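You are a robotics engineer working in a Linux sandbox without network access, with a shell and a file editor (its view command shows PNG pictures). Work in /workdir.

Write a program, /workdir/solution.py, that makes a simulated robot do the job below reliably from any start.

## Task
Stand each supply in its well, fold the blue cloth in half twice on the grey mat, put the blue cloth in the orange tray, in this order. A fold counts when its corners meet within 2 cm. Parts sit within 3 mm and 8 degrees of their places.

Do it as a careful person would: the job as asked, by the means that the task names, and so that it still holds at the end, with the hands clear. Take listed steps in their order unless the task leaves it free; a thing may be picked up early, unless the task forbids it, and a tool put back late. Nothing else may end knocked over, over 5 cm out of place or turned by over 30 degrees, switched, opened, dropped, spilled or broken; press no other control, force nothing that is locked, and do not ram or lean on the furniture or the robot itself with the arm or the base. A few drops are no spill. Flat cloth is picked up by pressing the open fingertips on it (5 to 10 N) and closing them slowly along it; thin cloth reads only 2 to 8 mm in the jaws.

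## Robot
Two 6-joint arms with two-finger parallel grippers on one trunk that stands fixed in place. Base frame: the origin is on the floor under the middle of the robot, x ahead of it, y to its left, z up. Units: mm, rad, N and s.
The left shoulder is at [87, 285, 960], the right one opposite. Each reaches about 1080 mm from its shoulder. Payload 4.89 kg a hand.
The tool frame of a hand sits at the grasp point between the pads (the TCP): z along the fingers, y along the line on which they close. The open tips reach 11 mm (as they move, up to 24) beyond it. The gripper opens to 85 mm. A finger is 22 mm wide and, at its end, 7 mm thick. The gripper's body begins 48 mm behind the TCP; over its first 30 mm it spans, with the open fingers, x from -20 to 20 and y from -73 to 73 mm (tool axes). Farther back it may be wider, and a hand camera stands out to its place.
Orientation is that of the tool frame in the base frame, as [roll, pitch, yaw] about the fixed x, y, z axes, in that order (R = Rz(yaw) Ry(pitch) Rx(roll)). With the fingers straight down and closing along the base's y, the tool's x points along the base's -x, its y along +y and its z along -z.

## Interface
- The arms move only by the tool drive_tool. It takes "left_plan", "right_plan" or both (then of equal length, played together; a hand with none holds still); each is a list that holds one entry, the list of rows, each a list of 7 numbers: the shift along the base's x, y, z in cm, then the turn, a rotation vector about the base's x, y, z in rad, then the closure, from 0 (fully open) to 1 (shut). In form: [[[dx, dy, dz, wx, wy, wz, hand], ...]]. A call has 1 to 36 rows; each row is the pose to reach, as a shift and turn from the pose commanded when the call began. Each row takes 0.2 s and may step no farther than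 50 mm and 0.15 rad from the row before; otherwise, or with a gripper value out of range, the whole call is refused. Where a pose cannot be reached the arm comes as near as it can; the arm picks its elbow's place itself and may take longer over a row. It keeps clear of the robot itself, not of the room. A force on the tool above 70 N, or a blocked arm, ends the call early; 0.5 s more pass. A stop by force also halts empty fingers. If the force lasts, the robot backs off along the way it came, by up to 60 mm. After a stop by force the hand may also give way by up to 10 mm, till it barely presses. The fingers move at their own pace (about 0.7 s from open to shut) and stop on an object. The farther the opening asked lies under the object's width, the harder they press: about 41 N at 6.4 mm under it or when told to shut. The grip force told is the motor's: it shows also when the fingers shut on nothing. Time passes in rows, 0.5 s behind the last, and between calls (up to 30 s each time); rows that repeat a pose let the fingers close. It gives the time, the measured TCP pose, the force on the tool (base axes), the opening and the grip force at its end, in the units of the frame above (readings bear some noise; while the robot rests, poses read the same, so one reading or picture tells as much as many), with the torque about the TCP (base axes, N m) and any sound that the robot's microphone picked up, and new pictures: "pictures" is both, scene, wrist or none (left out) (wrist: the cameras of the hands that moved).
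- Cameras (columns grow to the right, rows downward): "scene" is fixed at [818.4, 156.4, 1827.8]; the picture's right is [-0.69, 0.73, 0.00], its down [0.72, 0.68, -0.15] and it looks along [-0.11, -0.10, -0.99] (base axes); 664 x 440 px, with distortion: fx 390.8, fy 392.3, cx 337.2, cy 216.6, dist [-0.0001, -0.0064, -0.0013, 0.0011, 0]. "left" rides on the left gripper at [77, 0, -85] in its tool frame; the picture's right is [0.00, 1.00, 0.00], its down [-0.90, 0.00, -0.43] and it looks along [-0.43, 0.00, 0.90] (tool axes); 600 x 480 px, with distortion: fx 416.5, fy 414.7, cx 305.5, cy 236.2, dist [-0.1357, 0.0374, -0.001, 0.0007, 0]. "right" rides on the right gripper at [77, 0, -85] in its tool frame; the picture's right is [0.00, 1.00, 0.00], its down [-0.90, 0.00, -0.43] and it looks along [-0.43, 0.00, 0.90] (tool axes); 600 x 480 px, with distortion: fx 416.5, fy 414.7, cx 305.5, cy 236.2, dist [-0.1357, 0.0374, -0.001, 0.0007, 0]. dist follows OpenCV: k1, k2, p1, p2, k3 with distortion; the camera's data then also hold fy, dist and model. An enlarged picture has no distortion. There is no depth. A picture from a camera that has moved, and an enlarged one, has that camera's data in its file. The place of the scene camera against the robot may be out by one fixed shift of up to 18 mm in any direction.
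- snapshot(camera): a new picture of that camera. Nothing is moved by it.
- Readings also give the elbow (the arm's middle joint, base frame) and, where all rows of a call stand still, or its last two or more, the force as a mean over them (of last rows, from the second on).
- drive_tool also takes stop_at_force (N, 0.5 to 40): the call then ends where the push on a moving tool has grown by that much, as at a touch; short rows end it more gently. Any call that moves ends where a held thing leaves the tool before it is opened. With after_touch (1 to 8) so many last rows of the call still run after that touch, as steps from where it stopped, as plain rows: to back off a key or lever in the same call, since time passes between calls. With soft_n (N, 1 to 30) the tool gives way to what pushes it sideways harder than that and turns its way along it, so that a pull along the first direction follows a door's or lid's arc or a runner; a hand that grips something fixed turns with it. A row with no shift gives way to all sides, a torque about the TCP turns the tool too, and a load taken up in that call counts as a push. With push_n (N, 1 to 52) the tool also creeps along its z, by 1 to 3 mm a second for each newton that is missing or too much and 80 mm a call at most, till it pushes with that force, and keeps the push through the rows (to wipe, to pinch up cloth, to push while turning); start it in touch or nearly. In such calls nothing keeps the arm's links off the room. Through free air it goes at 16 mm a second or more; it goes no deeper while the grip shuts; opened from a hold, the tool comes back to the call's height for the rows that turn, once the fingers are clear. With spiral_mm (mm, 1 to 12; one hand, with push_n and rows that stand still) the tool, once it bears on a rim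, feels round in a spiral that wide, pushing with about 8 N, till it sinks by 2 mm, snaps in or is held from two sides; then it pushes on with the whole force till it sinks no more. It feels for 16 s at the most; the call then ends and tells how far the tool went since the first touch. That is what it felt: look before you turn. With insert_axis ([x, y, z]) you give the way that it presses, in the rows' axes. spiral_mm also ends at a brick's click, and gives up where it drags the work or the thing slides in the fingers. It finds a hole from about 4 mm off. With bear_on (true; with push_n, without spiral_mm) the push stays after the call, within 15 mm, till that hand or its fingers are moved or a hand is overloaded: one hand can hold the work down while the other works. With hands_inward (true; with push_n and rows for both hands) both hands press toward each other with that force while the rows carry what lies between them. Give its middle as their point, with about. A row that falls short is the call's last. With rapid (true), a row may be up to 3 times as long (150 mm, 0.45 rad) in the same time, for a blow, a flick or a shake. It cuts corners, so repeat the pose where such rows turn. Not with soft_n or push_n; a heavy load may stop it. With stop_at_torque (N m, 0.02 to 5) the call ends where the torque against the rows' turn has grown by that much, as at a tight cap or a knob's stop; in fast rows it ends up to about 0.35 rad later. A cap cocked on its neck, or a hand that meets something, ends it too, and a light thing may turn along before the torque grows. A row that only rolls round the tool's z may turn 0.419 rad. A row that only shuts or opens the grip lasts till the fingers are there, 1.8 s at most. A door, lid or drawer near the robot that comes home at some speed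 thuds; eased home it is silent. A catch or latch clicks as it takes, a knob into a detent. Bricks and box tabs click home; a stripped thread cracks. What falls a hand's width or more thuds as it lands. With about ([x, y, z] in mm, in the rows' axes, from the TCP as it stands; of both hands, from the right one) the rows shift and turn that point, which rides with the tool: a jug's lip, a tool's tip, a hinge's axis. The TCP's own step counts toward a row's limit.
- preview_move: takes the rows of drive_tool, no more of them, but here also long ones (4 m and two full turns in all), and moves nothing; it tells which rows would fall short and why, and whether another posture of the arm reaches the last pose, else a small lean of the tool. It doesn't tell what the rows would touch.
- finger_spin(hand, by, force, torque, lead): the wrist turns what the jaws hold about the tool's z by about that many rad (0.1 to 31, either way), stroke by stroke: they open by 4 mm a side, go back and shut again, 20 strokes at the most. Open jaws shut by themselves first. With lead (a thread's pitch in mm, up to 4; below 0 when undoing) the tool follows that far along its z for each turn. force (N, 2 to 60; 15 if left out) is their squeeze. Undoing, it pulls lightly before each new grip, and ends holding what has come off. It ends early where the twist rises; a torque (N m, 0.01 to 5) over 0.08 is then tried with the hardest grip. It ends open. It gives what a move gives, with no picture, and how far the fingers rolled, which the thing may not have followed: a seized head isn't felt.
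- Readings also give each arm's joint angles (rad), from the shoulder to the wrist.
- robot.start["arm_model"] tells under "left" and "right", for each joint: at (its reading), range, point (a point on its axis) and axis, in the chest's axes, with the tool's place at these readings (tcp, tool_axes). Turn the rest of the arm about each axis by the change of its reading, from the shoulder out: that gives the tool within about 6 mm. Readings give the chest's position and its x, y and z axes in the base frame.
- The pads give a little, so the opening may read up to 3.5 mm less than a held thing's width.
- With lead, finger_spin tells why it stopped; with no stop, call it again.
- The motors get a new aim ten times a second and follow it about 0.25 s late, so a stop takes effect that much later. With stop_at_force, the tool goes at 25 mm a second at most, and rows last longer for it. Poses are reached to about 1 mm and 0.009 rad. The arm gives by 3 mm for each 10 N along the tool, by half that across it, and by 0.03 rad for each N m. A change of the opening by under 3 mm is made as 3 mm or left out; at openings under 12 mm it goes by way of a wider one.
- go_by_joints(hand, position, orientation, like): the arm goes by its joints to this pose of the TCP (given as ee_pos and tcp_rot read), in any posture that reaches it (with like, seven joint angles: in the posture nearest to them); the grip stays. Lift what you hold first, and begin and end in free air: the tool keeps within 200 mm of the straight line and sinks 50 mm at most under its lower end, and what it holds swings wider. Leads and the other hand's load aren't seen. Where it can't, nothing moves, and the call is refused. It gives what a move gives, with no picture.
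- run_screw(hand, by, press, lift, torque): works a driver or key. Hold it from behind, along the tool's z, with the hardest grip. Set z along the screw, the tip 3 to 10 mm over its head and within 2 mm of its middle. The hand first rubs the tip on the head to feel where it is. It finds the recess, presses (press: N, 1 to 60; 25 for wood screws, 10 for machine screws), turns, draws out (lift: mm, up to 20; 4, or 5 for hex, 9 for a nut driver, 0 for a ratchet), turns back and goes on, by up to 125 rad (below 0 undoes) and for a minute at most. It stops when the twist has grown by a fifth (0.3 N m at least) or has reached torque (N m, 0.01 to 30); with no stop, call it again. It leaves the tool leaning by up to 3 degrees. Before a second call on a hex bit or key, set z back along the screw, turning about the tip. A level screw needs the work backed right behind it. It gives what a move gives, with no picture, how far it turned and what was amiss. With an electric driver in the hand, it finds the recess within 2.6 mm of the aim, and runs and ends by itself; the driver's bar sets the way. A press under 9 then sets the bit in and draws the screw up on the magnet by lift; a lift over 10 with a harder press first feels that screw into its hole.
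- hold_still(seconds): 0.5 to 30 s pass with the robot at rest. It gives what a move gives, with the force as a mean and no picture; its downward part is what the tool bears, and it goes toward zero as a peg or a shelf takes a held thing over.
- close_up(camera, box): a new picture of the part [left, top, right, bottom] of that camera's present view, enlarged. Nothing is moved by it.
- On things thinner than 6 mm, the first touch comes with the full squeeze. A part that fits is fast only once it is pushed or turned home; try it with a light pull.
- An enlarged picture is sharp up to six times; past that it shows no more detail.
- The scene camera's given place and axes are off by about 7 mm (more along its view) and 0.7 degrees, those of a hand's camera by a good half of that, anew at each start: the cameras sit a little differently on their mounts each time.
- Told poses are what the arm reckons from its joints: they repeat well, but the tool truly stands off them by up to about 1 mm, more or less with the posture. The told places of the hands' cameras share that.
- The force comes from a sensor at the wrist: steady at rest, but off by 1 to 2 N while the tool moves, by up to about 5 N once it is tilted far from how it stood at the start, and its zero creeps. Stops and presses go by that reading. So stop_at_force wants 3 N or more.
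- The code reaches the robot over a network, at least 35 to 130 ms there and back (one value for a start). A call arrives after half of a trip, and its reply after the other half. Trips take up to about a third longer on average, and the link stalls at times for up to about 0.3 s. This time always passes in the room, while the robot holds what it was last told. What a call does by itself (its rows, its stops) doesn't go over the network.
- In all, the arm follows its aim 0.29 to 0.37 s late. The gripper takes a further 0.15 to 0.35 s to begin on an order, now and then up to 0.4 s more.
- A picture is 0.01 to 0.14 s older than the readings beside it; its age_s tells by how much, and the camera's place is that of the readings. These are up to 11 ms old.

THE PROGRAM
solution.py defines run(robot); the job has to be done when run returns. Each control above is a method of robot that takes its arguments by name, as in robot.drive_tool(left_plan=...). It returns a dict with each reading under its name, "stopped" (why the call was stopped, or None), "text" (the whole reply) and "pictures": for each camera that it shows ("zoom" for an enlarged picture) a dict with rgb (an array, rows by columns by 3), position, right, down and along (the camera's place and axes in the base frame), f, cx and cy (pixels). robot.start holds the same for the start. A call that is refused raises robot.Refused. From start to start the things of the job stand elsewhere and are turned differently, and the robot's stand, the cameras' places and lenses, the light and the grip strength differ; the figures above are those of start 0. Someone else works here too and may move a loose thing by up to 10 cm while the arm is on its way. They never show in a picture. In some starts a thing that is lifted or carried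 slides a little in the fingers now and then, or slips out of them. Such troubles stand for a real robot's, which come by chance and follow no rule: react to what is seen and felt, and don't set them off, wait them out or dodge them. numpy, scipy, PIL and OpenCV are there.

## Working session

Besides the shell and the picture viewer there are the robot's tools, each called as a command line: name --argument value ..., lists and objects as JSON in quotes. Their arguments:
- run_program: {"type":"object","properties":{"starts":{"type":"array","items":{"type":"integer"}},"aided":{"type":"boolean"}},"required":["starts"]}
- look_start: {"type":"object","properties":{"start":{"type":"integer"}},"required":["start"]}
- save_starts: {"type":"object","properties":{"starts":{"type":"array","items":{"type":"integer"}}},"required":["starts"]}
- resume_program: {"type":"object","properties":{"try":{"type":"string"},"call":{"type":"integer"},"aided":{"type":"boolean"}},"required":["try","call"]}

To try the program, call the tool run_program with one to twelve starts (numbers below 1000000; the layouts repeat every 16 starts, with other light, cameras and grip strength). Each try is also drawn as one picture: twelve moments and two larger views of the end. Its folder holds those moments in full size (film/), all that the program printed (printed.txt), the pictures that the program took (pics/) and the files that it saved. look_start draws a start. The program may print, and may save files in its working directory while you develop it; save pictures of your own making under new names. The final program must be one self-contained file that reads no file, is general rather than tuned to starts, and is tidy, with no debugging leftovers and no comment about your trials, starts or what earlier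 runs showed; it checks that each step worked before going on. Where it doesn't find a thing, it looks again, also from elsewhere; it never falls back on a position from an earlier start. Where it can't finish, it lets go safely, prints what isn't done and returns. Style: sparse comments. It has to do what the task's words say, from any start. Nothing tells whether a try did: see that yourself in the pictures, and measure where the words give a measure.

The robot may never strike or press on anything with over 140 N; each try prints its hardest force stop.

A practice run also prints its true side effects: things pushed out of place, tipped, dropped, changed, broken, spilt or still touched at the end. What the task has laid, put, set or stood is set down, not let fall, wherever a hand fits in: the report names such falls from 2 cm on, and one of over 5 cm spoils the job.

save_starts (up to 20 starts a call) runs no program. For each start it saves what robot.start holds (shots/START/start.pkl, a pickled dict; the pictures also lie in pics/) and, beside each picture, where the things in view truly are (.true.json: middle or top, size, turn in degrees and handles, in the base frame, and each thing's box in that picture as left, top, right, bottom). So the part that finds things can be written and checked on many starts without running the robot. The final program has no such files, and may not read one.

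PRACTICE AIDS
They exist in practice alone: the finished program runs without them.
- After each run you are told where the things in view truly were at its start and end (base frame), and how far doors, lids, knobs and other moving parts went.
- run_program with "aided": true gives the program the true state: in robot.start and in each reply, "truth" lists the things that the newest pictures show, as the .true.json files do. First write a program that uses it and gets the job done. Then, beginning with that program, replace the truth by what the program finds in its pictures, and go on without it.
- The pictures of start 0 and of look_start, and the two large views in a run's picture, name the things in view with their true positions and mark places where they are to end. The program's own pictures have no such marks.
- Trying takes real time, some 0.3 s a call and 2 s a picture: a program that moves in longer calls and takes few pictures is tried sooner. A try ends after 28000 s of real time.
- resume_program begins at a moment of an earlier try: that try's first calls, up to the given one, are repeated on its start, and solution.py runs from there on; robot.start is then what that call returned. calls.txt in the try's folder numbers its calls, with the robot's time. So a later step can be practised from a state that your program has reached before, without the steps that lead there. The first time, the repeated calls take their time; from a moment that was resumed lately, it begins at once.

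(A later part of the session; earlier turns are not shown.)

```bash
cd /workdir && cat src/b_plan.py src/c_room.py
```

```text
# ---------------------------------------------------------------- planning

# Where a hand is wanted, with the lean along and across its yaw that it would like. With level, the lean
# across is kept. With a hold, it is the fingertips' lower edge that comes to the point.
Wish = namedtuple("Wish", "point yaw tilt level hold", defaults=((0.0, 0.0), False, None))
PAD_HALF_WIDTH = 10.0
TRUNK_CORNER = np.array([105.0, -160.0])
POSE_SCALE = np.array([1, 1, 1, 120, 250, 250])


class Planner:
    """Finds leans and ways that are in reach and keep clear of the table, the things and the other arm."""

    def __init__(self, body, table):
        self.body = body
        self.table = table
        self.front = np.zeros(3)
        self.things = np.zeros((0, 4))
        self.random = np.random.default_rng(0)

    def clear(self, hand, pose, spare=12.0):
        """The arm's balls if it can take the pose, else None."""
        arm = self.body.arm[hand]
        if arm.spare(pose) < spare:
            return None
        balls = arm.balls(pose)
        away = np.hypot(np.maximum(self.front[2] - balls[:, :2] @ self.front[:2], 0), np.maximum(balls[:, 2] - self.table, 0))
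        trunk = np.linalg.norm(np.maximum((balls[:, :3] - arm.base)[:, ::2] - TRUNK_CORNER, 0), axis=1)
        if (np.minimum(away, trunk) - balls[:, 3])[:-9].min() < 20:
            return None
        return balls if gap(balls, self.things) > 0 else None

    def choices(self, hand, wish, before):
        """Yields cost, pose and balls of the leans that the arm can take, cheapest first."""
        way = along(wish.yaw)
        more = np.array(list(product(np.arange(-7, 8) * 0.09, [0.0] if wish.level else np.arange(-5, 6) * 0.14)))
        leans = (more + wish.tilt) @ [way, across(way)]
        costs = more ** 2 @ [3.0, 1.0] + (0 if before is None else 0.3 * ((leans - before[4:]) ** 2).sum(1))
        for i in np.argsort(costs):
            pose, size = make_pose(wish.point, wish.yaw, leans[i]), norm(leans[i])
            if size > max(0.85, norm(wish.tilt) + 0.05):
                continue
            poses = [pose]
            if wish.hold:
                tilt = leans[i] @ way
                edge = np.clip(tilt / 0.2, -0.8, 0.8)
                pose = shifted(pose, PAD_HALF_WIDTH * at(edge * way + abs(edge) * wish.hold.deeper, abs(tilt)))
                poses = [pose, shifted(pose, -wish.hold.stroke)]
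            balls = [self.clear(hand, p) for p in poses]
            if all(b is not None for b in balls):
                yield costs[i], pose, np.vstack(balls)

    def frame(self, wishes, before=None):
        """The cheapest poses for the wishes, with their cost. A hand with no wish is drawn back."""
        sources = [self.choices(h, wishes[h], before and before[h]) if h in wishes
                   else iter([(0.0, None, self.body.arm[h].balls(self.drawn_back(h)))]) for h in HANDS]
        lists = [[], []]
        for count in (1, 14):
            for found, source in zip(lists, sources):
                found += islice(source, count)
                if not found:
                    return np.inf, None
            for pair in sorted(product(*lists), key=lambda pair: pair[0][0] + pair[1][0]):
                if gap(pair[0][2], pair[1][2]) > 14:
                    poses = {h: choice[1] for h, choice in zip(HANDS, pair) if h in wishes}
                    if before is None or self.passable(before, poses):
                        return pair[0][0] + pair[1][0], poses
        return np.inf, None

    def frames(self, steps, before=None, limit=np.inf):
        total, frames = 0.0, []
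        for wishes in steps:
            cost, before = self.frame(wishes, before)
            total += cost
            if total >= limit:
                return np.inf, None
            frames.append(before)
        return total, frames

    def passable(self, start, end, least=None):
        start, end = {**self.body.aim, **start}, {**self.body.aim, **end}
        count = int(max(norm((end[h] - start[h]) * POSE_SCALE) for h in HANDS) / 35) + 2
        least = least or min(6.0, gap(*(self.body.arm[h].balls(start[h]) for h in HANDS)))
        for part in np.arange(count, 0, -1) / count:
            balls = [self.clear(h, start[h] + (end[h] - start[h]) * part, 4.0) for h in HANDS]
            if any(b is None for b in balls) or gap(*balls) < least:
                return False
        return True

    def routes(self, start, goal):
        high = [{h: raised(f[h], max(0.0, self.table + 190 - f[h][2])) for h in goal} for f in (start, goal)]
        drawn = {h: self.drawn_back(h) for h in goal}
        yield from ([], high[1:], high[:1], high)
        for h, k in product(goal, repeat=2):
            yield [high[0], {**high[0], h: high[1][h]}, high[1]]
            yield [high[0], {**high[0], h: drawn[h]}, drawn, {**drawn, k: high[1][k]}, high[1]]
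        yield from self.detours(start, goal)

    def detours(self, start, goal):
        """Grows random ways from both ends till they can be joined."""
        trees = [[start]], [[goal]]
        for k in range(600):
            grown, other = trees[k % 2], trees[1 - k % 2]
            way = grown[self.random.integers(len(grown))]
            hand = self.random.choice(list(goal))
            step = (self.drawn_back(hand) - way[-1][hand]) * self.random.random(6) + self.random.normal(0, 50, 6) / POSE_SCALE
            node = {**way[-1], hand: way[-1][hand] + step * self.random.random()}
            if self.passable(way[-1], node) and self.clear(hand, raised(node[hand], -40)) is not None:
                grown.append(way + [node])
                rest = min(other, key=lambda rest: sum(norm((rest[-1][h] - node[h]) * POSE_SCALE) for h in goal))
                if self.passable(node, rest[-1]):
                    yield (grown[-1] + rest[::-1])[1:-1][::1 - 2 * (k % 2)]

    def travel(self, goal, opening=None):
        """Takes empty hands to the goal: straight if that is clear, else higher up or by a detour."""
        body = self.body
        if not self.passable(goal, goal, 6.0):
            note("TRAVEL TROUBLE goal", goal)
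            return False
        for _ in range(3):
            start = {h: body.aim[h] for h in goal}
            for route in self.routes(start, goal):
                if all(self.passable(a, b) for a, b in zip([start] + route, route + [goal])):
                    if not body.follow(*route, goal, opening=opening, dwell=1):
                        return True
                    break
            note("TRAVEL TROUBLE", goal); rep(body, "TT")
            for hand in goal:
                body.move(hand, shifted(body.aim[hand], at(50 * unit((self.drawn_back(hand) - body.aim[hand])[:2]), 25)))
        return False

    def approach(self, frame, opening):
        """Brings the hands to the frame; a hand that has no part in it is drawn back."""
        return self.travel({h: frame[h] if h in frame else self.drawn_back(h) for h in HANDS}, opening)

    def drawn_back(self, hand):
        return make_pose(self.body.arm[hand].base + [430.0, 0.0, 80.0], 0.0)

    def park(self, hands=HANDS):
        return self.travel({h: self.drawn_back(h) for h in hands})

    def camera_pose(self, hand, target, bearing, slant, distance, above=0.0, roll=0.0):
        """A pose from which the hand camera sees the target, that angle above the picture's middle."""
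        sight = at(along(bearing) * np.sin(slant), -np.cos(slant))
        pose = make_pose(np.zeros(3), bearing, along(bearing) * (slant + above - CAMERA_TILT))
        axes = tool_frame(pose)[1]
        pose[:3] = target - distance * sight - axes @ CAMERA_PLACE + TIP * axes[:, 2]
        return self.body.arm[hand].unwound(pose)


# ---------------------------------------------------------------- the bench

USUAL_TABLE_HEIGHT = 740.0
MAT_HALF = np.array([175.0, 180.0])
MAT_THICKNESS = 2.0


def balanced(rgb, white):
    """Shares of red, green and blue, with the given colour as neutral."""
    rgb = (np.asarray(rgb, np.float32) + 2) / (white + 2)
    return rgb / rgb.sum(-1, keepdims=True)


def blobs(mask, least=1):
    """The mask's connected parts, largest first."""
    count, labels, stats, _ = cv2.connectedComponentsWithStats(mask.astype(np.uint8))
    order = sorted(range(1, count), key=lambda i: -stats[i, cv2.CC_STAT_AREA])
    return [labels == i for i in order if stats[i, cv2.CC_STAT_AREA] >= least]


def find_mat(view, z):
    """Middle and direction of the dark square on the light table."""
    centre = view.on_level(view.c, z)
    best = (0.0, None, None)
    for angle in heading(centre) + np.radians(np.arange(-45, 45, 2.0)):
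        grid = Grid(centre, 750, 5.0, angle)
        grey = np.log(view.sample(at(grid.points, z)).min(-1) + 10)
        sides = []
        for axis, sign in product((0, 1), (1, -1)):
            rise = np.roll(grey, -2 * sign, 1 - axis) - np.roll(grey, 2 * sign, 1 - axis)
            rise = ndimage.uniform_filter1d(np.clip(rise, -0.3, 0.6), 64, axis)
            sides.append(np.roll(rise, -sign * int(MAT_HALF[axis] / grid.step), 1 - axis))
        score = cv2.blur(np.mean(sides, 0), (3, 3))
        row, column = np.unravel_index(score.argmax(), score.shape)
        if score[row, column] > best[0]:
            best = (score[row, column], grid.points[row, column], angle)
    score, middle, angle = best
    if score < 0.36:
        return None
    return middle, heading(middle) + wrap(angle - heading(middle), np.pi / 2)


def mat_edges(view, middle, angle, z, search):
    """Pixels on each side of the mat, as {side: pixels}."""
    found = {}
    out = np.arange(-search - 6, search + 6.1, 0.5)
    spots = np.linspace(-160, 160, 41)
    for side in range(4):
        normal = along(angle + side * np.pi / 2)
        foot = middle + normal * MAT_HALF[side % 2] + np.outer(spots, across(normal))
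        points = at(foot[:, None] + out[:, None] * normal, z)
        rgb = sum(view.sample(points + at(across(normal) * k, 0)) for k in (-2, -1, 0, 1, 2)) / 5
        grey = ndimage.gaussian_filter1d(rgb.mean(-1), 2.5, axis=1)
        rise = np.gradient(grey, axis=1)
        peak = 12 + rise[:, 12:-12].argmax(1)
        rows = np.arange(len(spots))
        inner, outer = rgb[rows, peak - 11], rgb[rows, peak + 11]
        ratio = outer.mean(1) / (inner.mean(1) + 1)
        good = (ratio > 1.45) & (ratio < 3.2) & (abs(balanced(inner, outer) - 1 / 3).max(1) < 0.06)
        good &= view.shows(points[rows, peak - 11]) & view.shows(points[rows, peak + 11])
        a, b, c = (rise[rows, peak + k] for k in (-1, 0, 1))
        offset = out[peak] + np.clip(0.25 * (a - c) / np.minimum(a - 2 * b + c, -1e-6), -0.5, 0.5)
        agree = np.zeros(len(spots), bool)
        for i, j in combinations(np.flatnonzero(good)[::2], 2):
            line = offset[i] + (offset[j] - offset[i]) * (spots - spots[i]) / (spots[j] - spots[i])
            near = good & (abs(offset - line) < 0.9)
            agree = near if near.sum() > agree.sum() else agree
        if agree.sum() >= 9:
            found[side] = view.project(at(foot + offset[:, None] * normal, z))[agree]
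    return found


def adjust(views, mat, height_doubt):
    """Fits the mat (x, y, z, angle, half sides) and each camera's mounting error to the mat's edges."""
    cameras = sorted({view.camera for view in views})
    doubt = [60.0, 60.0, height_doubt, 0.1, 0.3, 0.3]
    for camera in cameras:
        doubt += [14.0] * 3 + [0.012] * 3 if camera == "scene" else [3.5] * 3 + [0.006] * 3
    doubt = np.array(doubt)
    first = np.r_[mat, np.zeros(6 * len(cameras))]

    def unpack(x):
        values = first + x * doubt
        errors = dict(zip(cameras, values[6:].reshape(-1, 6)))
        return values[:6], errors, [View(v.picture, v.camera, errors[v.camera]) for v in views]

    def misses(x):
        fit, _, moved = unpack(x)
        return np.concatenate([
            (view.on_level(pixels, fit[2]) - fit[:2]) @ along(fit[3] + side * np.pi / 2) - fit[4 + side % 2]
            for view, sides in zip(moved, edges) for side, pixels in sides.items()])

    x = np.zeros(len(first))
    for search in (34, 10, 4):
        fit, _, moved = unpack(x)
        edges = [mat_edges(view, fit[:2], fit[3], fit[2], search) for view in moved]
        if not any(edges):
            raise Failure("the mat's edges are not visible")
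        x = optimize.least_squares(lambda x: np.r_[misses(x) / 0.8, x], x, loss="soft_l1", f_scale=2.0).x
    return unpack(x)[:2] + (float(np.median(abs(misses(x)))),)


class Bench:
    """Where the mat and the table are, and from where they are watched."""

    def __init__(self, body):
        self.body = body
        self.plan = Planner(body, USUAL_TABLE_HEIGHT)
        self.z = USUAL_TABLE_HEIGHT + MAT_THICKNESS
        self.scene = body.look("scene")
        found = find_mat(self.scene, self.z)
        if found is None:
            self.plan.park()
            self.scene = body.look("scene")
            found = find_mat(self.scene, self.z)
        if found is None:
            raise Failure("the mat was not found")
        self.middle, self.angle = found
        self.posts = self.find_posts()

    @property
    def table(self):
        return self.z - MAT_THICKNESS

    @property
    def forward(self):
        return along(self.angle)

    def inland(self, points):
        """How far the points lie behind the table's near edge."""
        return points @ self.forward - self.plan.front[2]

    def place(self, inland, aside):
        return self.middle + turned([inland - self.inland(self.middle), aside], self.angle)

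    def square(self, centre, half, z):
        return at([centre + turned(np.multiply(s, half), self.angle) for s in product((-1, 1), repeat=2)], z)

    def shade(self, balls, points):
        """The share of the points that the balls hide from the scene camera."""
        sights = points - self.scene.pos
        sights /= np.linalg.norm(sights, axis=1, keepdims=True)
        centres = balls[:, :3] - self.scene.pos
        apart = (centres ** 2).sum(1) - (sights @ centres.T) ** 2
        return float((apart < (balls[:, 3] + 15) ** 2).any(1).mean())

    def lookouts(self, hand, centre, slants):
        """Cost, pose and balls of the poses from which the hand sees an area; hiding it from the scene camera costs."""
        area = at(Grid(centre, 210, 35.0, self.angle).points.reshape(-1, 2), self.z)
        arm = self.body.arm[hand]
        straight = heading(centre - arm.base[:2]) + 0.3 * np.sign(arm.offset)
        for swing, slant in product(np.arange(-5, 6) * 0.2, slants):
            pose = self.plan.camera_pose(hand, at(centre, self.z), straight + swing, slant, 490, 0.1)
            balls = self.plan.clear(hand, pose, 25)
            if balls is not None:
                yield 30 * self.shade(balls, area) + swing ** 2 + 2 * slant, pose, balls

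    def find_posts(self):
        """A pose for each hand that looks at the mat."""
        lists = [self.lookouts(hand, self.middle, (0.5, 0.62, 0.75)) for hand in HANDS]
        for pair in sorted(product(*lists), key=lambda pair: pair[0][0] + pair[1][0]):
            if gap(pair[0][2], pair[1][2]) > 90:
                return {h: choice[1] for h, choice in zip(HANDS, pair)}
        raise Failure("the hands cannot look at the mat")

    def stand_back(self):
        if not self.plan.travel(self.posts, FULL_OPENING):
            raise Failure("the arms cannot get clear")

    def calibrate(self):
        """Views the mat from several sides and corrects the cameras by it."""
        body, plan = self.body, self.plan
        self.stand_back()
        self.watch = [self.scene] + [body.look(h) for h in HANDS]
        views = [body.enlarge(self.scene, self.square(self.middle - 20 * self.forward, (220, 195), self.z))] + self.watch[1:]
        if QUICK: return self.refit(views, 0.5)
        self.refit(views, 40.0)
        for hand in HANDS:
            for swings in ((1.9, 1.6, 1.3, 1.0, 0.7, 0.4), (-1.9, -1.6, -1.3, -1.0, -0.7, -0.4)):
                for swing, slant in product(swings, (0.35, 0.2, 0.5)):
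                    target = at(self.middle - 40 * along(self.angle), self.z)
                    pose = plan.camera_pose(hand, target, self.posts[hand][3] + swing, slant, 400, 0.05)
                    balls = plan.clear(hand, pose)
                    other = body.arm[OTHER[hand]].balls(body.aim[OTHER[hand]])
                    if balls is not None and gap(balls, other) > 40 and plan.travel({hand: pose}):
                        body.grip([hand], FULL_OPENING)
                        views.append(body.look(hand))
                        break
            self.stand_back()
        self.views = views
        self.refit(views, 40.0)

    def refit(self, views, height_doubt):
        mat, errors, miss = adjust(views, np.r_[self.middle, self.z, self.angle, MAT_HALF], height_doubt)
        note("mat", mat, miss, errors)
        if miss > 1.0:
            raise Failure("the cameras do not agree on the mat")
        self.middle, self.z, self.angle = mat[:2], mat[2], mat[3]
        self.plan.table = self.table
        self.plan.front = self.table_edge(View(views[0].picture, "scene", errors["scene"]))
        self.body.error.update(errors)
        self.scene = View(self.scene.picture, "scene", errors["scene"])
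        self.white = {view.camera: self.mat_colour(view) for view in views}

    def table_edge(self, view):
        """The inward normal of the table's near edge, and its offset."""
        out = np.arange(MAT_HALF[0] + 8, MAT_HALF[0] + 120, 0.5)
        points = at([[self.middle + turned([-x, y], self.angle) for x in out] for y in range(-150, 151, 5)], self.table)
        fall = -ndimage.gaussian_filter1d(np.median(view.sample(points).mean(-1), 0), 2.0, order=1)
        note("table edge", out[fall.argmax()])
        return np.r_[self.forward, self.middle @ self.forward - out[fall.argmax()]]

    def mat_colour(self, view):
        points = at(Grid(self.middle, 150, 6.0, self.angle).points, self.z)
        return np.median(view.sample(points)[view.shows(points)], 0)
```

```bash
cd /workdir && cat src/f_find.py src/g_supplies.py src/dbg.py src/exp_sup.py src/logwrap.py
```

```text
# ---------------------------------------------------------------- seeing the supplies

# Hue (None for white), height at which the fingertips take it, its side as pairs of height and half width,
# and half its length if it is a block.
Supply = namedtuple("Supply", "name hue grip profile half_length", defaults=(None,))
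SUPPLIES = (Supply("alcohol bottle", None, 45.0, ((0, 19), (68, 19), (87, 10), (104, 10))),
            Supply("glue stick", 275.0, 54.0, ((0, 13), (88, 12.7))),
            Supply("dust brush", 46.0, 30.0, ((0, 9.5), (47, 9.5), (49, 6), (58, 6), (78, 7.7))),
            Supply("scouring block", 135.0, 33.0, ((0, 12), (60, 12)), 23.0),
            Supply("grease pot", 3.0, 31.0, ((0, 16), (56, 16))))
RIM_HEIGHT = 30.0
WELL_FLOOR = 5.0
RIM_EDGES = (1.2, 4.2)
RIM_WIDTH = 3.0

# The middle of a thing, its direction, how well it matched and, if it lies, the height of its axis.
Spot = namedtuple("Spot", "point angle score lying", defaults=(0.0,))


def height(supply):
    return supply.profile[-1][0]


def section(supply, level, more=0.0):
    """The outline of a standing supply at a level of its profile."""
    half = supply.profile[level][1] + more
    if supply.half_length is None:
        return half * along(np.linspace(0, 2 * np.pi, 48, endpoint=False)).T
    return np.array([(1, 1), (-1, 1), (-1, -1), (1, -1)]) * [supply.half_length + more, half]


def standing_outlines(supply):
    levels = (-1, 1) if len(supply.profile) > 2 else (-1,)
    return [(supply.profile[level][0], section(supply, level)) for level in levels]


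def lying_outlines(supply):
    """For each way to lie: the height of the axis, and the outline with its height. The top points along x."""
    side = np.array(supply.profile, float) - [height(supply) / 2, 0]
    half = side[0, 1]
    ways = [(half, half, 1.0)] if supply.half_length is None else [
        (half, 2 * half, supply.half_length / half), (supply.half_length, 2 * supply.half_length, 1.0)]
    return [(axis, [(z, np.vstack([side * [1, wide], side[::-1] * [1, -wide]]))]) for axis, z, wide in ways]


def edge_field(view, grid, z):
    """The edges that the view shows on a level, as complex numbers with twice the angle of their normals."""
    points = at(grid.points, z)
    rows, columns = np.gradient(cv2.GaussianBlur(np.log(view.sample(points) + 25), (0, 0), 1.1), axis=(0, 1))
    edges = ((columns + 1j * rows) ** 2).mean(-1)
    return view.shows(points, 8) * edges / (ndimage.maximum_filter(abs(edges), 3) + 1e-4)


def outline_match(field, outline):
    """For each cell, how much of the outline (in cells) around it runs along edges."""
    reach = int(abs(outline).max()) + 2
    kernel = np.zeros((2 * reach + 1,) * 2, complex)
    for a, b in zip(outline, np.roll(outline, -1, 0)):
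        points = reach + np.linspace(a, b, int(2 * norm(b - a)) + 2)
        for cells in (np.int32(points) + corner for corner in product((0, 1), repeat=2)):
            weights = (1 - abs(points - cells)).prod(1) * np.sqrt(norm(b - a)) / len(points)
            np.add.at(kernel, (cells[:, 1], cells[:, 0]), -weights * np.exp(2j * heading(b - a)))
    kernel /= abs(kernel).sum()
    return sum(cv2.filter2D(np.float32(part(field)), -1, np.float32(part(kernel)), borderType=cv2.BORDER_CONSTANT)
               for part in (np.real, np.imag))


def best_match(views, grid, floor, outlines, angles, weight=1.0):
    """The spot where the outlines, each at its height over the floor, fit all views best."""
    fields = [[edge_field(view, grid, floor + z) for z, _ in outlines] for view in views]
    spots = []
    for angle in angles:
        axes = np.array([along(angle), across(along(angle))]) @ grid.axes.T / grid.step
        scores = [np.mean([outline_match(field, outline @ axes) for field, (_, outline) in zip(levels, outlines)], 0)
                  for levels in fields]
        scores[1:] = [cv2.dilate(score, np.ones((9, 9))) for score in scores[1:]]
        score = weight * np.prod(np.maximum(scores, 0.02), 0) ** (1 / len(views))
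        cell = np.unravel_index(score.argmax(), score.shape)
        spots.append(Spot(grid.points[cell], angle, float(score[cell])))
    return max(spots, key=lambda spot: spot.score)


def coloured(supply, views, whites, grid, z):
    """The share of the views that show the supply's colour near each cell."""
    points, total, count = at(grid.points, z), 0, 0
    for view in views:
        rgb = cv2.blur(view.sample(points), (3, 3)) / whites[view.camera]
        hue, saturation, value = cv2.split(cv2.cvtColor(np.float32(rgb), cv2.COLOR_RGB2HSV))
        if supply.hue is None:
            mask = (saturation < 0.2) & (value > 0.7)
        else:
            mask = (saturation > 0.35) & (value > 0.2) & (abs(wrap(hue - supply.hue, 360)) < 18)
        total, count = total + ndimage.maximum_filter(mask, int(18 / grid.step)), count + view.shows(points)
    return total / np.maximum(count, 1)


# ---------------------------------------------------------------- handling the supplies

HOVER = 135.0
# The gripper as boxes: from and to what distance behind the fingertips, half width, and spread beyond the pads.
GRIPPER_BOXES = np.array([(0, 18, 11, 9), (18, 36, 14, 18), (36, 100, 20, 34), (100, 200, 60, 30)], float)


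def surface(supply, point, angle=0.0):
    """Points on a supply that stands with its foot at the point."""
    heights, halves = np.array(supply.profile).T
    rim = section(supply, 0)
    rim = np.vstack([np.linspace(a, b, 5) for a, b in zip(rim, np.roll(rim, 1, 0))]) if len(rim) == 4 else rim[::3]
    rim = rim @ [along(angle), across(along(angle))]
    return point + np.vstack([at(rim * np.interp(z, heights, halves) / halves[0], z) for z in np.linspace(0, heights[-1], 9)])


def finger_room(pose, opening, points):
    """The least distance from the gripper to the points."""
    x, y, z = ((points - pose[:3]) @ tool_frame(pose)[1]).T[..., None]
    start, end, half, spread = GRIPPER_BOXES.T
    outside = [abs(x) - half, abs(y) - opening / 2 - spread, np.maximum(start + z, -z - end)]
    return float(np.max(outside, 0).min(initial=np.inf))


class Supplies:
    """Stands the supplies in their wells."""

    def __init__(self, bench):
        self.bench, self.body, self.plan = bench, bench.body, bench.plan
        self.table = bench.table
        self.spots, self.wells, self.done = {}, {}, set()
        self.mistakes = {supply: [] for supply in SUPPLIES}
        self.grid = self.hand = None

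    def find_area(self):
        """Settles on the part of the table where the coloured supplies are, and on the hand that is nearer."""
        bench = self.bench
        self.plan.park()
        view, grid = self.body.look("scene"), Grid(bench.middle, 700, 3.0, bench.angle)
        on_table = (bench.inland(grid.points) > -10) & (bench.inland(grid.points) < 450)
        found = [grid.points[blob].mean(0) for supply in SUPPLIES if supply.hue and supply.hue > 90
                 for blob in blobs(on_table & (coloured(supply, [view], bench.white, grid, self.table + 30) > 0))[:1]]
        if not found:
            raise Failure("the supplies were not found")
        side = np.sign((np.mean(found, 0) - bench.middle) @ across(bench.forward))
        self.centre = bench.place(170, side * 340)
        self.grid = Grid(self.centre, 290, 1.0, bench.angle)
        self.hand = min(HANDS, key=lambda h: norm(self.centre - self.body.arm[h].base[:2]))

    def overview(self, tries):
        body, target = self.body, at(self.centre, self.table)
        area = self.bench.square(self.centre, 270, self.table + 50)
        posts = sorted(self.bench.lookouts(self.hand, self.centre, (0.35, 0.5, 0.62)), key=lambda post: post[0])
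        if not any(self.plan.approach({self.hand: pose}, FULL_OPENING) for _, pose, _ in posts[2 * tries % 7:]):
            raise Failure("the hand cannot look at the supplies")
        views = [body.look(self.hand), body.enlarge(self.bench.scene, area)]
        keep("sup", (vdump(body, views), self.bench.white, self.centre, self.table, body.robot.snapshot(camera="scene").get("truth")))
        return views

    def survey(self, tries):
        views, grid = self.overview(tries), self.grid
        for supply in SUPPLIES:
            angles = np.arange(0, np.pi, 0.08) if supply.half_length else [0.0]
            if supply not in self.wells:
                rim = [(RIM_HEIGHT, section(supply, 0, more)) for more in RIM_EDGES]
                self.wells[supply] = best_match(views, grid, self.table, rim, angles)
                note("well", supply.name, self.wells[supply])
            if supply not in self.done:
                weight = coloured(supply, views, self.bench.white, grid, self.table + 30) * (self.bench.inland(grid.points) > 0)
                for point in self.mistakes[supply]:
                    weight[np.linalg.norm(grid.points - point, axis=-1) < 8] *= 0.6
                self.spots[supply] = best_match(views, grid, self.table, standing_outlines(supply), angles, weight)
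                note("spot", supply.name, self.spots[supply])
        self.plan.things = np.array([[*self.foot(s)[:2], z, max(s.profile[0][1], s.half_length or 0) + 30] for s in SUPPLIES
                                     for z in self.table + np.array([10, height(s) - 35])])

    def foot(self, supply):
        if supply in self.done:
            return at(self.wells[supply].point, self.table + WELL_FLOOR)
        return at(self.spots[supply].point, self.table)

    def others(self, supply):
        return np.vstack([surface(s, self.foot(s), (self.wells if s in self.done else self.spots)[s].angle)
                          for s in SUPPLIES if s is not supply])

    def holds(self, supply, spot, tilt):
        """Cost, pose and width of the ways to hold the supply where it stands at the spot."""
        points, arm = self.others(supply), self.body.arm[self.hand]
        count = 4 if supply.half_length else 24
        for k in range(count):
            width = 2 * (supply.half_length if supply.half_length and k % 2 else supply.profile[0][1])
            yaw = spot.angle + 2 * np.pi * k / count
            pose = arm.unwound(make_pose(at(spot.point, self.table + supply.grip + 11 * abs(tilt)), yaw, tilt * along(yaw)))
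            pose[:2] += 10 * pose[4:]
            room = finger_room(pose, width + 14, points)
            if room > 0 and all(arm.spare(raised(pose, z)) > 10 for z in (0, 120)):
                swing = wrap(yaw - heading(spot.point - arm.base[:2]))
                yield 8 / min(room, 15) + abs(swing) / 8 + abs(tilt), pose, width

    def route(self, supply, start, end):
        """Cost and poses of the lowest clear way for the held supply."""
        points = self.others(supply)
        radius = np.hypot(supply.profile[0][1], supply.half_length or 0)
        fronts = [[]] + [[shifted(end, sign * 60 * self.bench.forward)] for sign in (-1, 1)]
        for lift, via in product((48, 72, 100, 122), fronts):
            poses = [raised(pose, lift) for pose in (start, *via, end)]
            way = np.vstack([np.linspace(a, b, 12) for a, b in zip(poses, poses[1:])])
            tall = points[points[:, 2] > self.table + lift - 11, :2]
            if (cdist(way[:, :2], tall).min(initial=np.inf) > radius + 4
                    and all(finger_room(pose, 2 * radius, points) > 6 and self.body.arm[self.hand].spare(pose) > 5 for pose in way)):
                return lift / 50 + abs(end[3] - start[3]) / 8, poses
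        return np.inf, None

    def course(self, supply):
        """Cost, first pose, last pose and width of the best way to take the supply to its well."""
        for tilt in (0.0, 0.15, 0.3, 0.5):
            ends = [sorted(self.holds(supply, spot, tilt), key=lambda hold: hold[0])[:4]
                    for spot in (self.spots[supply], self.wells[supply])]
            found = [(a[0] + b[0] + self.route(supply, a[1], b[1])[0], a[1], b[1], a[2]) for a, b in product(*ends) if a[2] == b[2]]
            if found and min(way[0] for way in found) < np.inf:
                return min(found, key=lambda way: way[0])
        return np.inf, None, None, None

    def above(self, pose):
        return raised(pose, self.table + HOVER - pose[2])

    def look_closely(self, pose, opening, spot, outlines, floor):
        """Finds the outlines again from just above the pose."""
        body, hand = self.body, self.hand
        if not self.plan.approach({hand: self.above(pose)}, opening):
            return spot._replace(score=0.0)
        body.grip([hand], opening)
        self.view = body.look(hand)
        angles = spot.angle + (np.arange(-0.14, 0.15, 0.007) if len(outlines[0][1]) == 4 else np.zeros(1))
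        found = best_match([self.view], Grid(spot.point, 42, 0.25), floor, outlines, angles)
        keep("near", (vdump(body, [self.view]), found, outlines, floor))
        note("close", found, found.point - spot.point, "yaw", pose[3])
        return found

    def lower(self, pose):
        """Lowers the hand toward the pose till it touches; gives how far above the pose it stopped."""
        self.body.move(self.hand, raised(pose, -3), speed=25, stop_at_force=5)
        rep(self.body, "lower", [self.hand])
        return self.body.pose(self.hand)[2] - pose[2]

    def holding(self, width):
        return width - 6 < self.body.width(self.hand) < width + 3

    def let_go(self, width):
        body, hand = self.body, self.hand
        body.grip([hand], width + 5, width + 14)
        body.move(hand, self.above(body.aim[hand]), speed=120)

    def transfer(self, supply, start, end, width):
        """Takes the supply to its well; tells whether it stands in it."""
        body, hand, opening = self.body, self.hand, width + 14
        rim = [(RIM_HEIGHT, section(supply, 0, more)) for more in RIM_EDGES]
        if TWICE and not self.done: self.look_closely(body.arm[hand].unwound(shifted(end, [0, 0, 0, 1.57])), opening, self.wells[supply], rim, self.table), self.look_closely(body.arm[hand].unwound(shifted(end, [0, 0, 0, -1.57])), opening, self.wells[supply], rim, self.table)
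        well = self.look_closely(end, opening, self.wells[supply], rim, self.table)
        spot = self.look_closely(start, opening, self.spots[supply], standing_outlines(supply)[:1], self.table)
        if spot.score < 0.35 or norm(spot.point - self.spots[supply].point) > 8:
            self.mistakes[supply].append(self.spots[supply].point)
            return False
        start, end = (shifted(pose, [*(new.point - old.point), 0, new.angle - old.angle]) for pose, new, old
                      in ((start, spot, self.spots[supply]), (end, well, self.wells[supply])))
        self.spots[supply], self.wells[supply] = spot, well
        route = self.route(supply, start, end)[1]
        if route is None:
            return False
        body.move(hand, raised(start, height(supply) - supply.grip + 12), speed=100)
        if not body.move(hand, start, speed=25, stop_at_force=4):
            body.grip([hand], width + 6, width, width - 8, 0)
        rep(body, "gripped", [hand]); tsup(body, supply)
        if not self.holding(width):
            self.let_go(width)
            return False
        body.move(hand, *route, speed=90, dwell=1)
        rep(body, "carried", [hand]); tsup(body, supply)
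        seat = raised(end, WELL_FLOOR)
        if self.holding(width) and self.lower(seat) > 14 and self.holding(width):
            body.grip([hand], 0, 0, push_n=8, spiral_mm=5, insert_axis=[0, 0, -1])
            rep(body, "spiral", [hand]); tsup(body, supply)
            if self.holding(width) and body.pose(hand)[2] - seat[2] > 14:
                body.move(hand, *route[::-1], speed=90)
                self.lower(start)
        self.let_go(width)
        tsup(body, supply)
        top = self.look_closely(end, opening, well, standing_outlines(supply)[:1], self.table + WELL_FLOOR)
        return top.score > 0.35 and norm(top.point - well.point) < 5

    def stand_all(self):
        self.find_area()
        tries = 0
        while len(self.done) < len(SUPPLIES) and tries < MAXS:
            self.survey(tries)
            courses = {supply: self.course(supply) for supply in SUPPLIES if supply not in self.done}
            supply = min(courses, key=lambda s: courses[s][0] + 2 * len(self.mistakes[s]))
            note("COURSE", supply.name, courses[supply])
            if courses[supply][0] < np.inf and self.transfer(supply, *courses[supply][1:]):
                self.done.add(supply)
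                note("DONE", supply.name)
            else:
                note("FAILED", supply.name)
                tries += 1

import time, pickle, os
T0 = time.time()
np.set_printoptions(precision=3, suppress=True, linewidth=200)
def note(*a):
    print(f"[{time.time()-T0:.0f}]", *[np.round(x,2) if isinstance(x,float) else x for x in a], flush=True)
def tthing(state, name):
    for t in state.get('truth') or []:
        if t['name'] == name: return t
def tcloth(state): return tthing(state,'blue cloth')
def rep(b, tag, hands=HANDS):
    s = b.state
    t = tcloth(s)
    extra = [l for l in s['text'].split('\n') if not any(l.startswith(k) for k in ('clock','left_','right_','chest','left joints','right joints'))]
    f=lambda v,n=0: ' '.join(f'{x:.{n}f}' for x in v)
    print(f"[{time.time()-T0:.0f}|{s.get('clock')}] {tag}:", *[f"{h[0].upper()}({f(b.pose(h)[:3],1)};{f(b.pose(h)[3:],2)}) F({f(s[h+'_ft_force'],1)}) w{s[h+'_gripper_width']}" for h in hands], *[e[:28] if 'as much' in e else e[:200] for e in extra], ('|'.join(f(c) for c in t['own_corners']), t['lies_open'], t['top_z']) if t and 'own_corners' in t else t or '', flush=True)
def fix_start(robot):
    if 'arm_model' not in robot.start:
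        robot.start['arm_model'] = pickle.load(open('/workdir/shots/0/start.pkl','rb'))['arm_model']
def layout():
    return int(os.getcwd().split('start')[-1].split('_')[0]) % 16
NKEEP=[0]
def keep(tag, obj):
    NKEEP[0]+=1
    pickle.dump(tuple(tuple(o) if isinstance(o,tuple) else o for o in obj), open(f'k{NKEEP[0]:03d}_{tag}.pkl','wb'))
def vdump(b, views): return [(v.picture, v.camera, b.error[v.camera]) for v in views]
QUICK=False
def peek(be, cams=('scene',)):
    for c in cams:
        if c=='scene': be.body.enlarge(be.scene, be.square(be.middle, 200, be.z))
        else: be.body.look(c)
def tr(b):
    t=tcloth(b.robot.snapshot(camera='scene')) if b.robot.start.get('truth') else None
    if t: note('TRUE', '|'.join(' '.join(f'{x:.0f}' for x in c) for c in t['own_corners']), t['lies_open'], t['top_z'])
def save_bench(be):
    d={k:v for k,v in be.__dict__.items() if k not in('body','plan','scene','watch','views')}
    pickle.dump((d, vdump(be.body,be.watch), be.body.error), open('bench.pkl','wb'))
def load_bench(b, path):
    d,w,e=pickle.load(open(path,'rb'))
    be=Bench.__new__(Bench); be.__dict__.update(d); be.body=b; b.error.update(e); be.plan=Planner(b,be.table); be.plan.front=np.r_[along(be.angle), be.middle @ along(be.angle) - 215]
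    be.watch=[View(*x) for x in w]; be.scene=be.watch[0]; return be
def get_bench(b):
    import glob
    if b.robot.start['clock']>1:
        n=os.getcwd().split('start')[-1].split('_')[0]
        return load_bench(b, sorted(glob.glob(f'/workdir/runs/*_start{n}/bench.pkl'))[-1])
    be=Bench(b); be.calibrate(); save_bench(be); return be
def variant():
    q=open('/workdir/variants.txt').read().strip().split('\n')
    open('/workdir/variants.txt','w').write('\n'.join(q[1:] or q))
    note('VARIANT',q[0]); return eval('dict('+q[0]+')')
def gaps(b):
    c=np.array(tcloth(b.robot.snapshot(camera='scene'))['own_corners']); note('GAPS', *[f'{i}{j}:{norm(c[i]-c[j]):.0f}' for i,j in combinations(range(4),2)])
def seen(c, views, sight, near):
    b=c.body; t=tcloth(b.robot.snapshot(camera='scene')) if b.robot.start.get('truth') else None
    keep("look", (vdump(b, views), c.bench.white, near, c.z, t, c.open_side))
    sh=sight.shape()
    note(f'SEEN k{NKEEP[0]}', sh.centre.round(), sh.sides.round(), round(area(sh.outline)/62500,2), tfmt(t))
def tfmt(t):
    if not t: return ''
    c=np.array(t['own_corners'])
    return '|'.join(' '.join(f'{x:.0f}' for x in k) for k in c)+f" open {t['lies_open']} gaps "+' '.join(f'{norm(c[i]-c[j]):.0f}' for i,j in ((0,1),(2,3),(0,3),(1,2),(0,2),(1,3)))
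def rel(c, tag, d):
    t=tcloth(c.body.robot.snapshot(camera='scene'))
    if t:
        k=np.array(t['own_corners']); d=unit(d); q=(k[:,:2]-k[:,:2].mean(0))@np.array([d,across(d)]).T
        note('REL',tag,'|'.join(f'{a:.0f} {b:.0f} {z-743:.0f}' for (a,b),z in zip(q,k[:,2])), tfmt(t).split('open')[1])
LEAD1=0.;LEAD2=2.
MAXT=5;MAXS=3;TWICE=False
def tsup(b,sp):
    for t in (b.robot.snapshot(camera='scene').get('truth') if b.robot.start.get('truth') else []):
        if sp.name in t['name']: note('TRUE',sp.name,t['centre'],t['yaw'],'tilt',t.get('tilt'))
def inspect(c,near,tag):
    be=c.bench;b=c.body
    be.plan.park(); vs=[b.enlarge(be.scene,be.square(near,110,be.z))]
    S=Sight(vs,be.white,near,c.z+4); sh=S.shape(); m,hv=fit_sheet(sh); K=m+np.sign(hv@c.open_side)@hv
    for sl,sw,h in product((.8,.65,.5),(0,.4,-.4,.8,-.8,1.2,-1.2),HANDS[::-1]):
        pose=be.plan.camera_pose(h,at(K,c.z),heading(-c.open_side)+sw,sl,220,0.1)
        if pose[2]>790 and be.plan.clear(h,pose) is not None and be.plan.approach({h:pose},85):
            b.grip([h],85); v=b.look(h); vs.append(b.enlarge(v,be.square(K,45,c.z))); break
    keep(tag,(vdump(b,vs),be.white,near,c.z,tcloth(b.robot.snapshot(camera='scene')),c.open_side))
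    return sh

TWICE=True
def run(robot):
    b = Body(robot)
    be = get_bench(b)
    Supplies(be).stand_all()

_run = run
def run(robot):
    import sys, traceback
    keep = sys.stdout
    sys.stdout = open('log.txt', 'w', buffering=1)
    fix_start(robot)
    try:
        _run(robot)
    except Exception:
        traceback.print_exc(file=sys.stdout); traceback.print_exc(file=keep)
    finally:
        sys.stdout = keep
```

```bash
cd /workdir && ./build.sh a_base.py b_plan.py c_room.py d_see.py e_cloth.py f_find.py g_supplies.py dbg.py exp_sup.py logwrap.py
```

```text
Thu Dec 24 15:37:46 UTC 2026
```

run_program --starts '[32,33,36,37]' --aided true

```text
start 32: the program ran to its end; ended at 232 s after 143 calls; force stops 0; side effects: none; picture: runs/038_start32/film.png
truly, at the start (base frame, mm): glue stick middle [796.0, 233.0, 784.0], turned -140.0 degrees; small alcohol bottle middle [713.0, 355.0, 792.0], turned -173.0 degrees; grease pot middle [834.0, 333.0, 768.0], turned -11.0 degrees; dust brush middle [747.0, 413.0, 779.0], turned -75.0 degrees; scouring block middle [739.0, 298.0, 770.0], turned -80.0 degrees; blue cloth middle [824.0, -6.0, 763.0], its own corners [[841.0, 119.0, 757.0], [834.0, 20.0, 743.0], [895.0, -69.0, 765.0], [726.0, 4.0, 743.0]], 31% lying open; grey mat top [865.0, 0.0, 742.0], turned -90.0 degrees; care tray top [850.0, -320.0, 744.0], turned -90.0 degrees; orange tray middle [850.0, -320.0, 751.0], turned -90.0 degrees
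truly, at the end (base frame, mm): glue stick middle [910.0, 435.0, 792.0], turned -140.0 degrees; small alcohol bottle middle [910.0, 387.0, 800.0], turned -173.0 degrees; grease pot middle [910.0, 335.0, 776.0], turned -11.0 degrees; dust brush middle [909.0, 287.0, 787.0], turned -151.0 degrees; scouring block middle [908.0, 242.0, 778.0], turned -90.0 degrees; blue cloth middle [824.0, -6.0, 763.0], its own corners [[841.0, 119.0, 757.0], [834.0, 20.0, 743.0], [895.0, -69.0, 765.0], [726.0, 4.0, 743.0]], 31% lying open; grey mat top [865.0, 0.0, 742.0], turned -90.0 degrees; care tray top [850.0, -320.0, 744.0], turned -90.0 degrees

start 33: the program ran to its end; ended at 268 s after 171 calls; force stops 0; side effects: none; picture: runs/038_start33/film.png
truly, at the start (base frame, mm): glue stick middle [794.0, 115.0, 784.0], turned 122.0 degrees; small alcohol bottle middle [672.0, 215.0, 792.0], turned 138.0 degrees; grease pot middle [664.0, 287.0, 768.0], turned -35.0 degrees; dust brush middle [751.0, 188.0, 779.0], turned -66.0 degrees; scouring block middle [697.0, 140.0, 770.0], turned 72.0 degrees; blue cloth middle [818.0, -71.0, 761.0], its own corners [[837.0, 34.0, 743.0], [848.0, -62.0, 743.0], [885.0, -140.0, 743.0], [724.0, -72.0, 743.0]], 30% lying open; grey mat top [815.0, -100.0, 742.0], turned -90.0 degrees; care tray top [800.0, -420.0, 744.0], turned -90.0 degrees
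truly, at the end (base frame, mm): glue stick middle [860.0, 334.0, 792.0], turned 122.0 degrees; small alcohol bottle middle [859.0, 287.0, 800.0], turned 109.0 degrees; grease pot middle [859.0, 234.0, 776.0], turned -6.0 degrees; dust brush middle [859.0, 187.0, 787.0], turned -125.0 degrees; scouring block middle [859.0, 141.0, 778.0], turned 90.0 degrees; blue cloth middle [818.0, -71.0, 761.0], its own corners [[837.0, 34.0, 743.0], [848.0, -62.0, 743.0], [885.0, -140.0, 743.0], [724.0, -72.0, 743.0]], 30% lying open; grey mat top [815.0, -100.0, 742.0], turned -90.0 degrees; care tray top [800.0, -420.0, 744.0], turned -90.0 degrees; orange tray middle [800.0, -420.0, 751.0], turned -90.0 degrees

start 36: the program ran to its end; ended at 258 s after 145 calls; force stops 0; side effects: none; picture: runs/038_start36/film.png
truly, at the start (base frame, mm): glue stick middle [947.0, -231.0, 784.0], turned -8.0 degrees; small alcohol bottle middle [741.0, -318.0, 792.0], turned -26.0 degrees; grease pot middle [693.0, -275.0, 768.0], turned 82.0 degrees; dust brush middle [826.0, -261.0, 779.0], turned -168.0 degrees; scouring block middle [874.0, -82.0, 770.0], turned -144.0 degrees; blue cloth middle [601.0, -594.0, 759.0], its own corners [[692.0, -513.0, 743.0], [635.0, -599.0, 743.0], [606.0, -702.0, 746.0], [533.0, -524.0, 743.0]], 33% lying open; grey mat top [576.0, -576.0, 742.0], turned -135.0 degrees; care tray top [339.0, -792.0, 744.0], turned -135.0 degrees
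truly, at the end (base frame, mm): glue stick middle [953.0, -226.0, 784.0], turned -8.0 degrees; small alcohol bottle middle [882.0, -334.0, 800.0], turned -21.0 degrees; grease pot middle [845.0, -370.0, 776.0], turned 112.0 degrees; dust brush middle [826.0, -261.0, 779.0], turned -168.0 degrees; scouring block middle [779.0, -437.0, 778.0], turned -135.0 degrees; blue cloth middle [601.0, -594.0, 759.0], its own corners [[692.0, -513.0, 743.0], [635.0, -599.0, 743.0], [606.0, -702.0, 746.0], [533.0, -524.0, 743.0]], 33% lying open; grey mat top [576.0, -576.0, 742.0], turned -135.0 degrees; care tray top [339.0, -792.0, 744.0], turned -135.0 degrees

start 37: the program ran to its end; ended at 306 s after 189 calls; force stops 0; side effects: none; picture: runs/038_start37/film.png
truly, at the start (base frame, mm): glue stick middle [771.0, 306.0, 784.0], turned 52.0 degrees; small alcohol bottle middle [735.0, 197.0, 793.0], turned -2.0 degrees; grease pot middle [708.0, 483.0, 768.0], turned -30.0 degrees; dust brush middle [827.0, 461.0, 779.0], turned -52.0 degrees; scouring block middle [696.0, 377.0, 770.0], turned 158.0 degrees; blue cloth middle [908.0, -4.0, 760.0], its own corners [[872.0, 100.0, 743.0], [911.0, 12.0, 743.0], [1003.0, -34.0, 743.0], [819.0, -42.0, 743.0]], 31% lying open; grey mat top [865.0, 0.0, 742.0], turned -90.0 degrees; care tray top [850.0, -320.0, 744.0], turned -90.0 degrees; orange tray middle [850.0, -320.0, 751.0], turned -90.0 degrees
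truly, at the end (base frame, mm): glue stick middle [910.0, 434.0, 792.0], turned 52.0 degrees; small alcohol bottle middle [909.0, 386.0, 800.0], turned -63.0 degrees; grease pot middle [909.0, 334.0, 776.0], turned -29.0 degrees; dust brush middle [826.0, 460.0, 779.0], turned -52.0 degrees; scouring block middle [909.0, 241.0, 778.0], turned 90.0 degrees; blue cloth middle [908.0, -4.0, 760.0], its own corners [[872.0, 100.0, 743.0], [911.0, 12.0, 743.0], [1003.0, -34.0, 743.0], [819.0, -42.0, 743.0]], 31% lying open; grey mat top [865.0, 0.0, 742.0], turned -90.0 degrees; care tray top [850.0, -320.0, 744.0], turned -90.0 degrees
```

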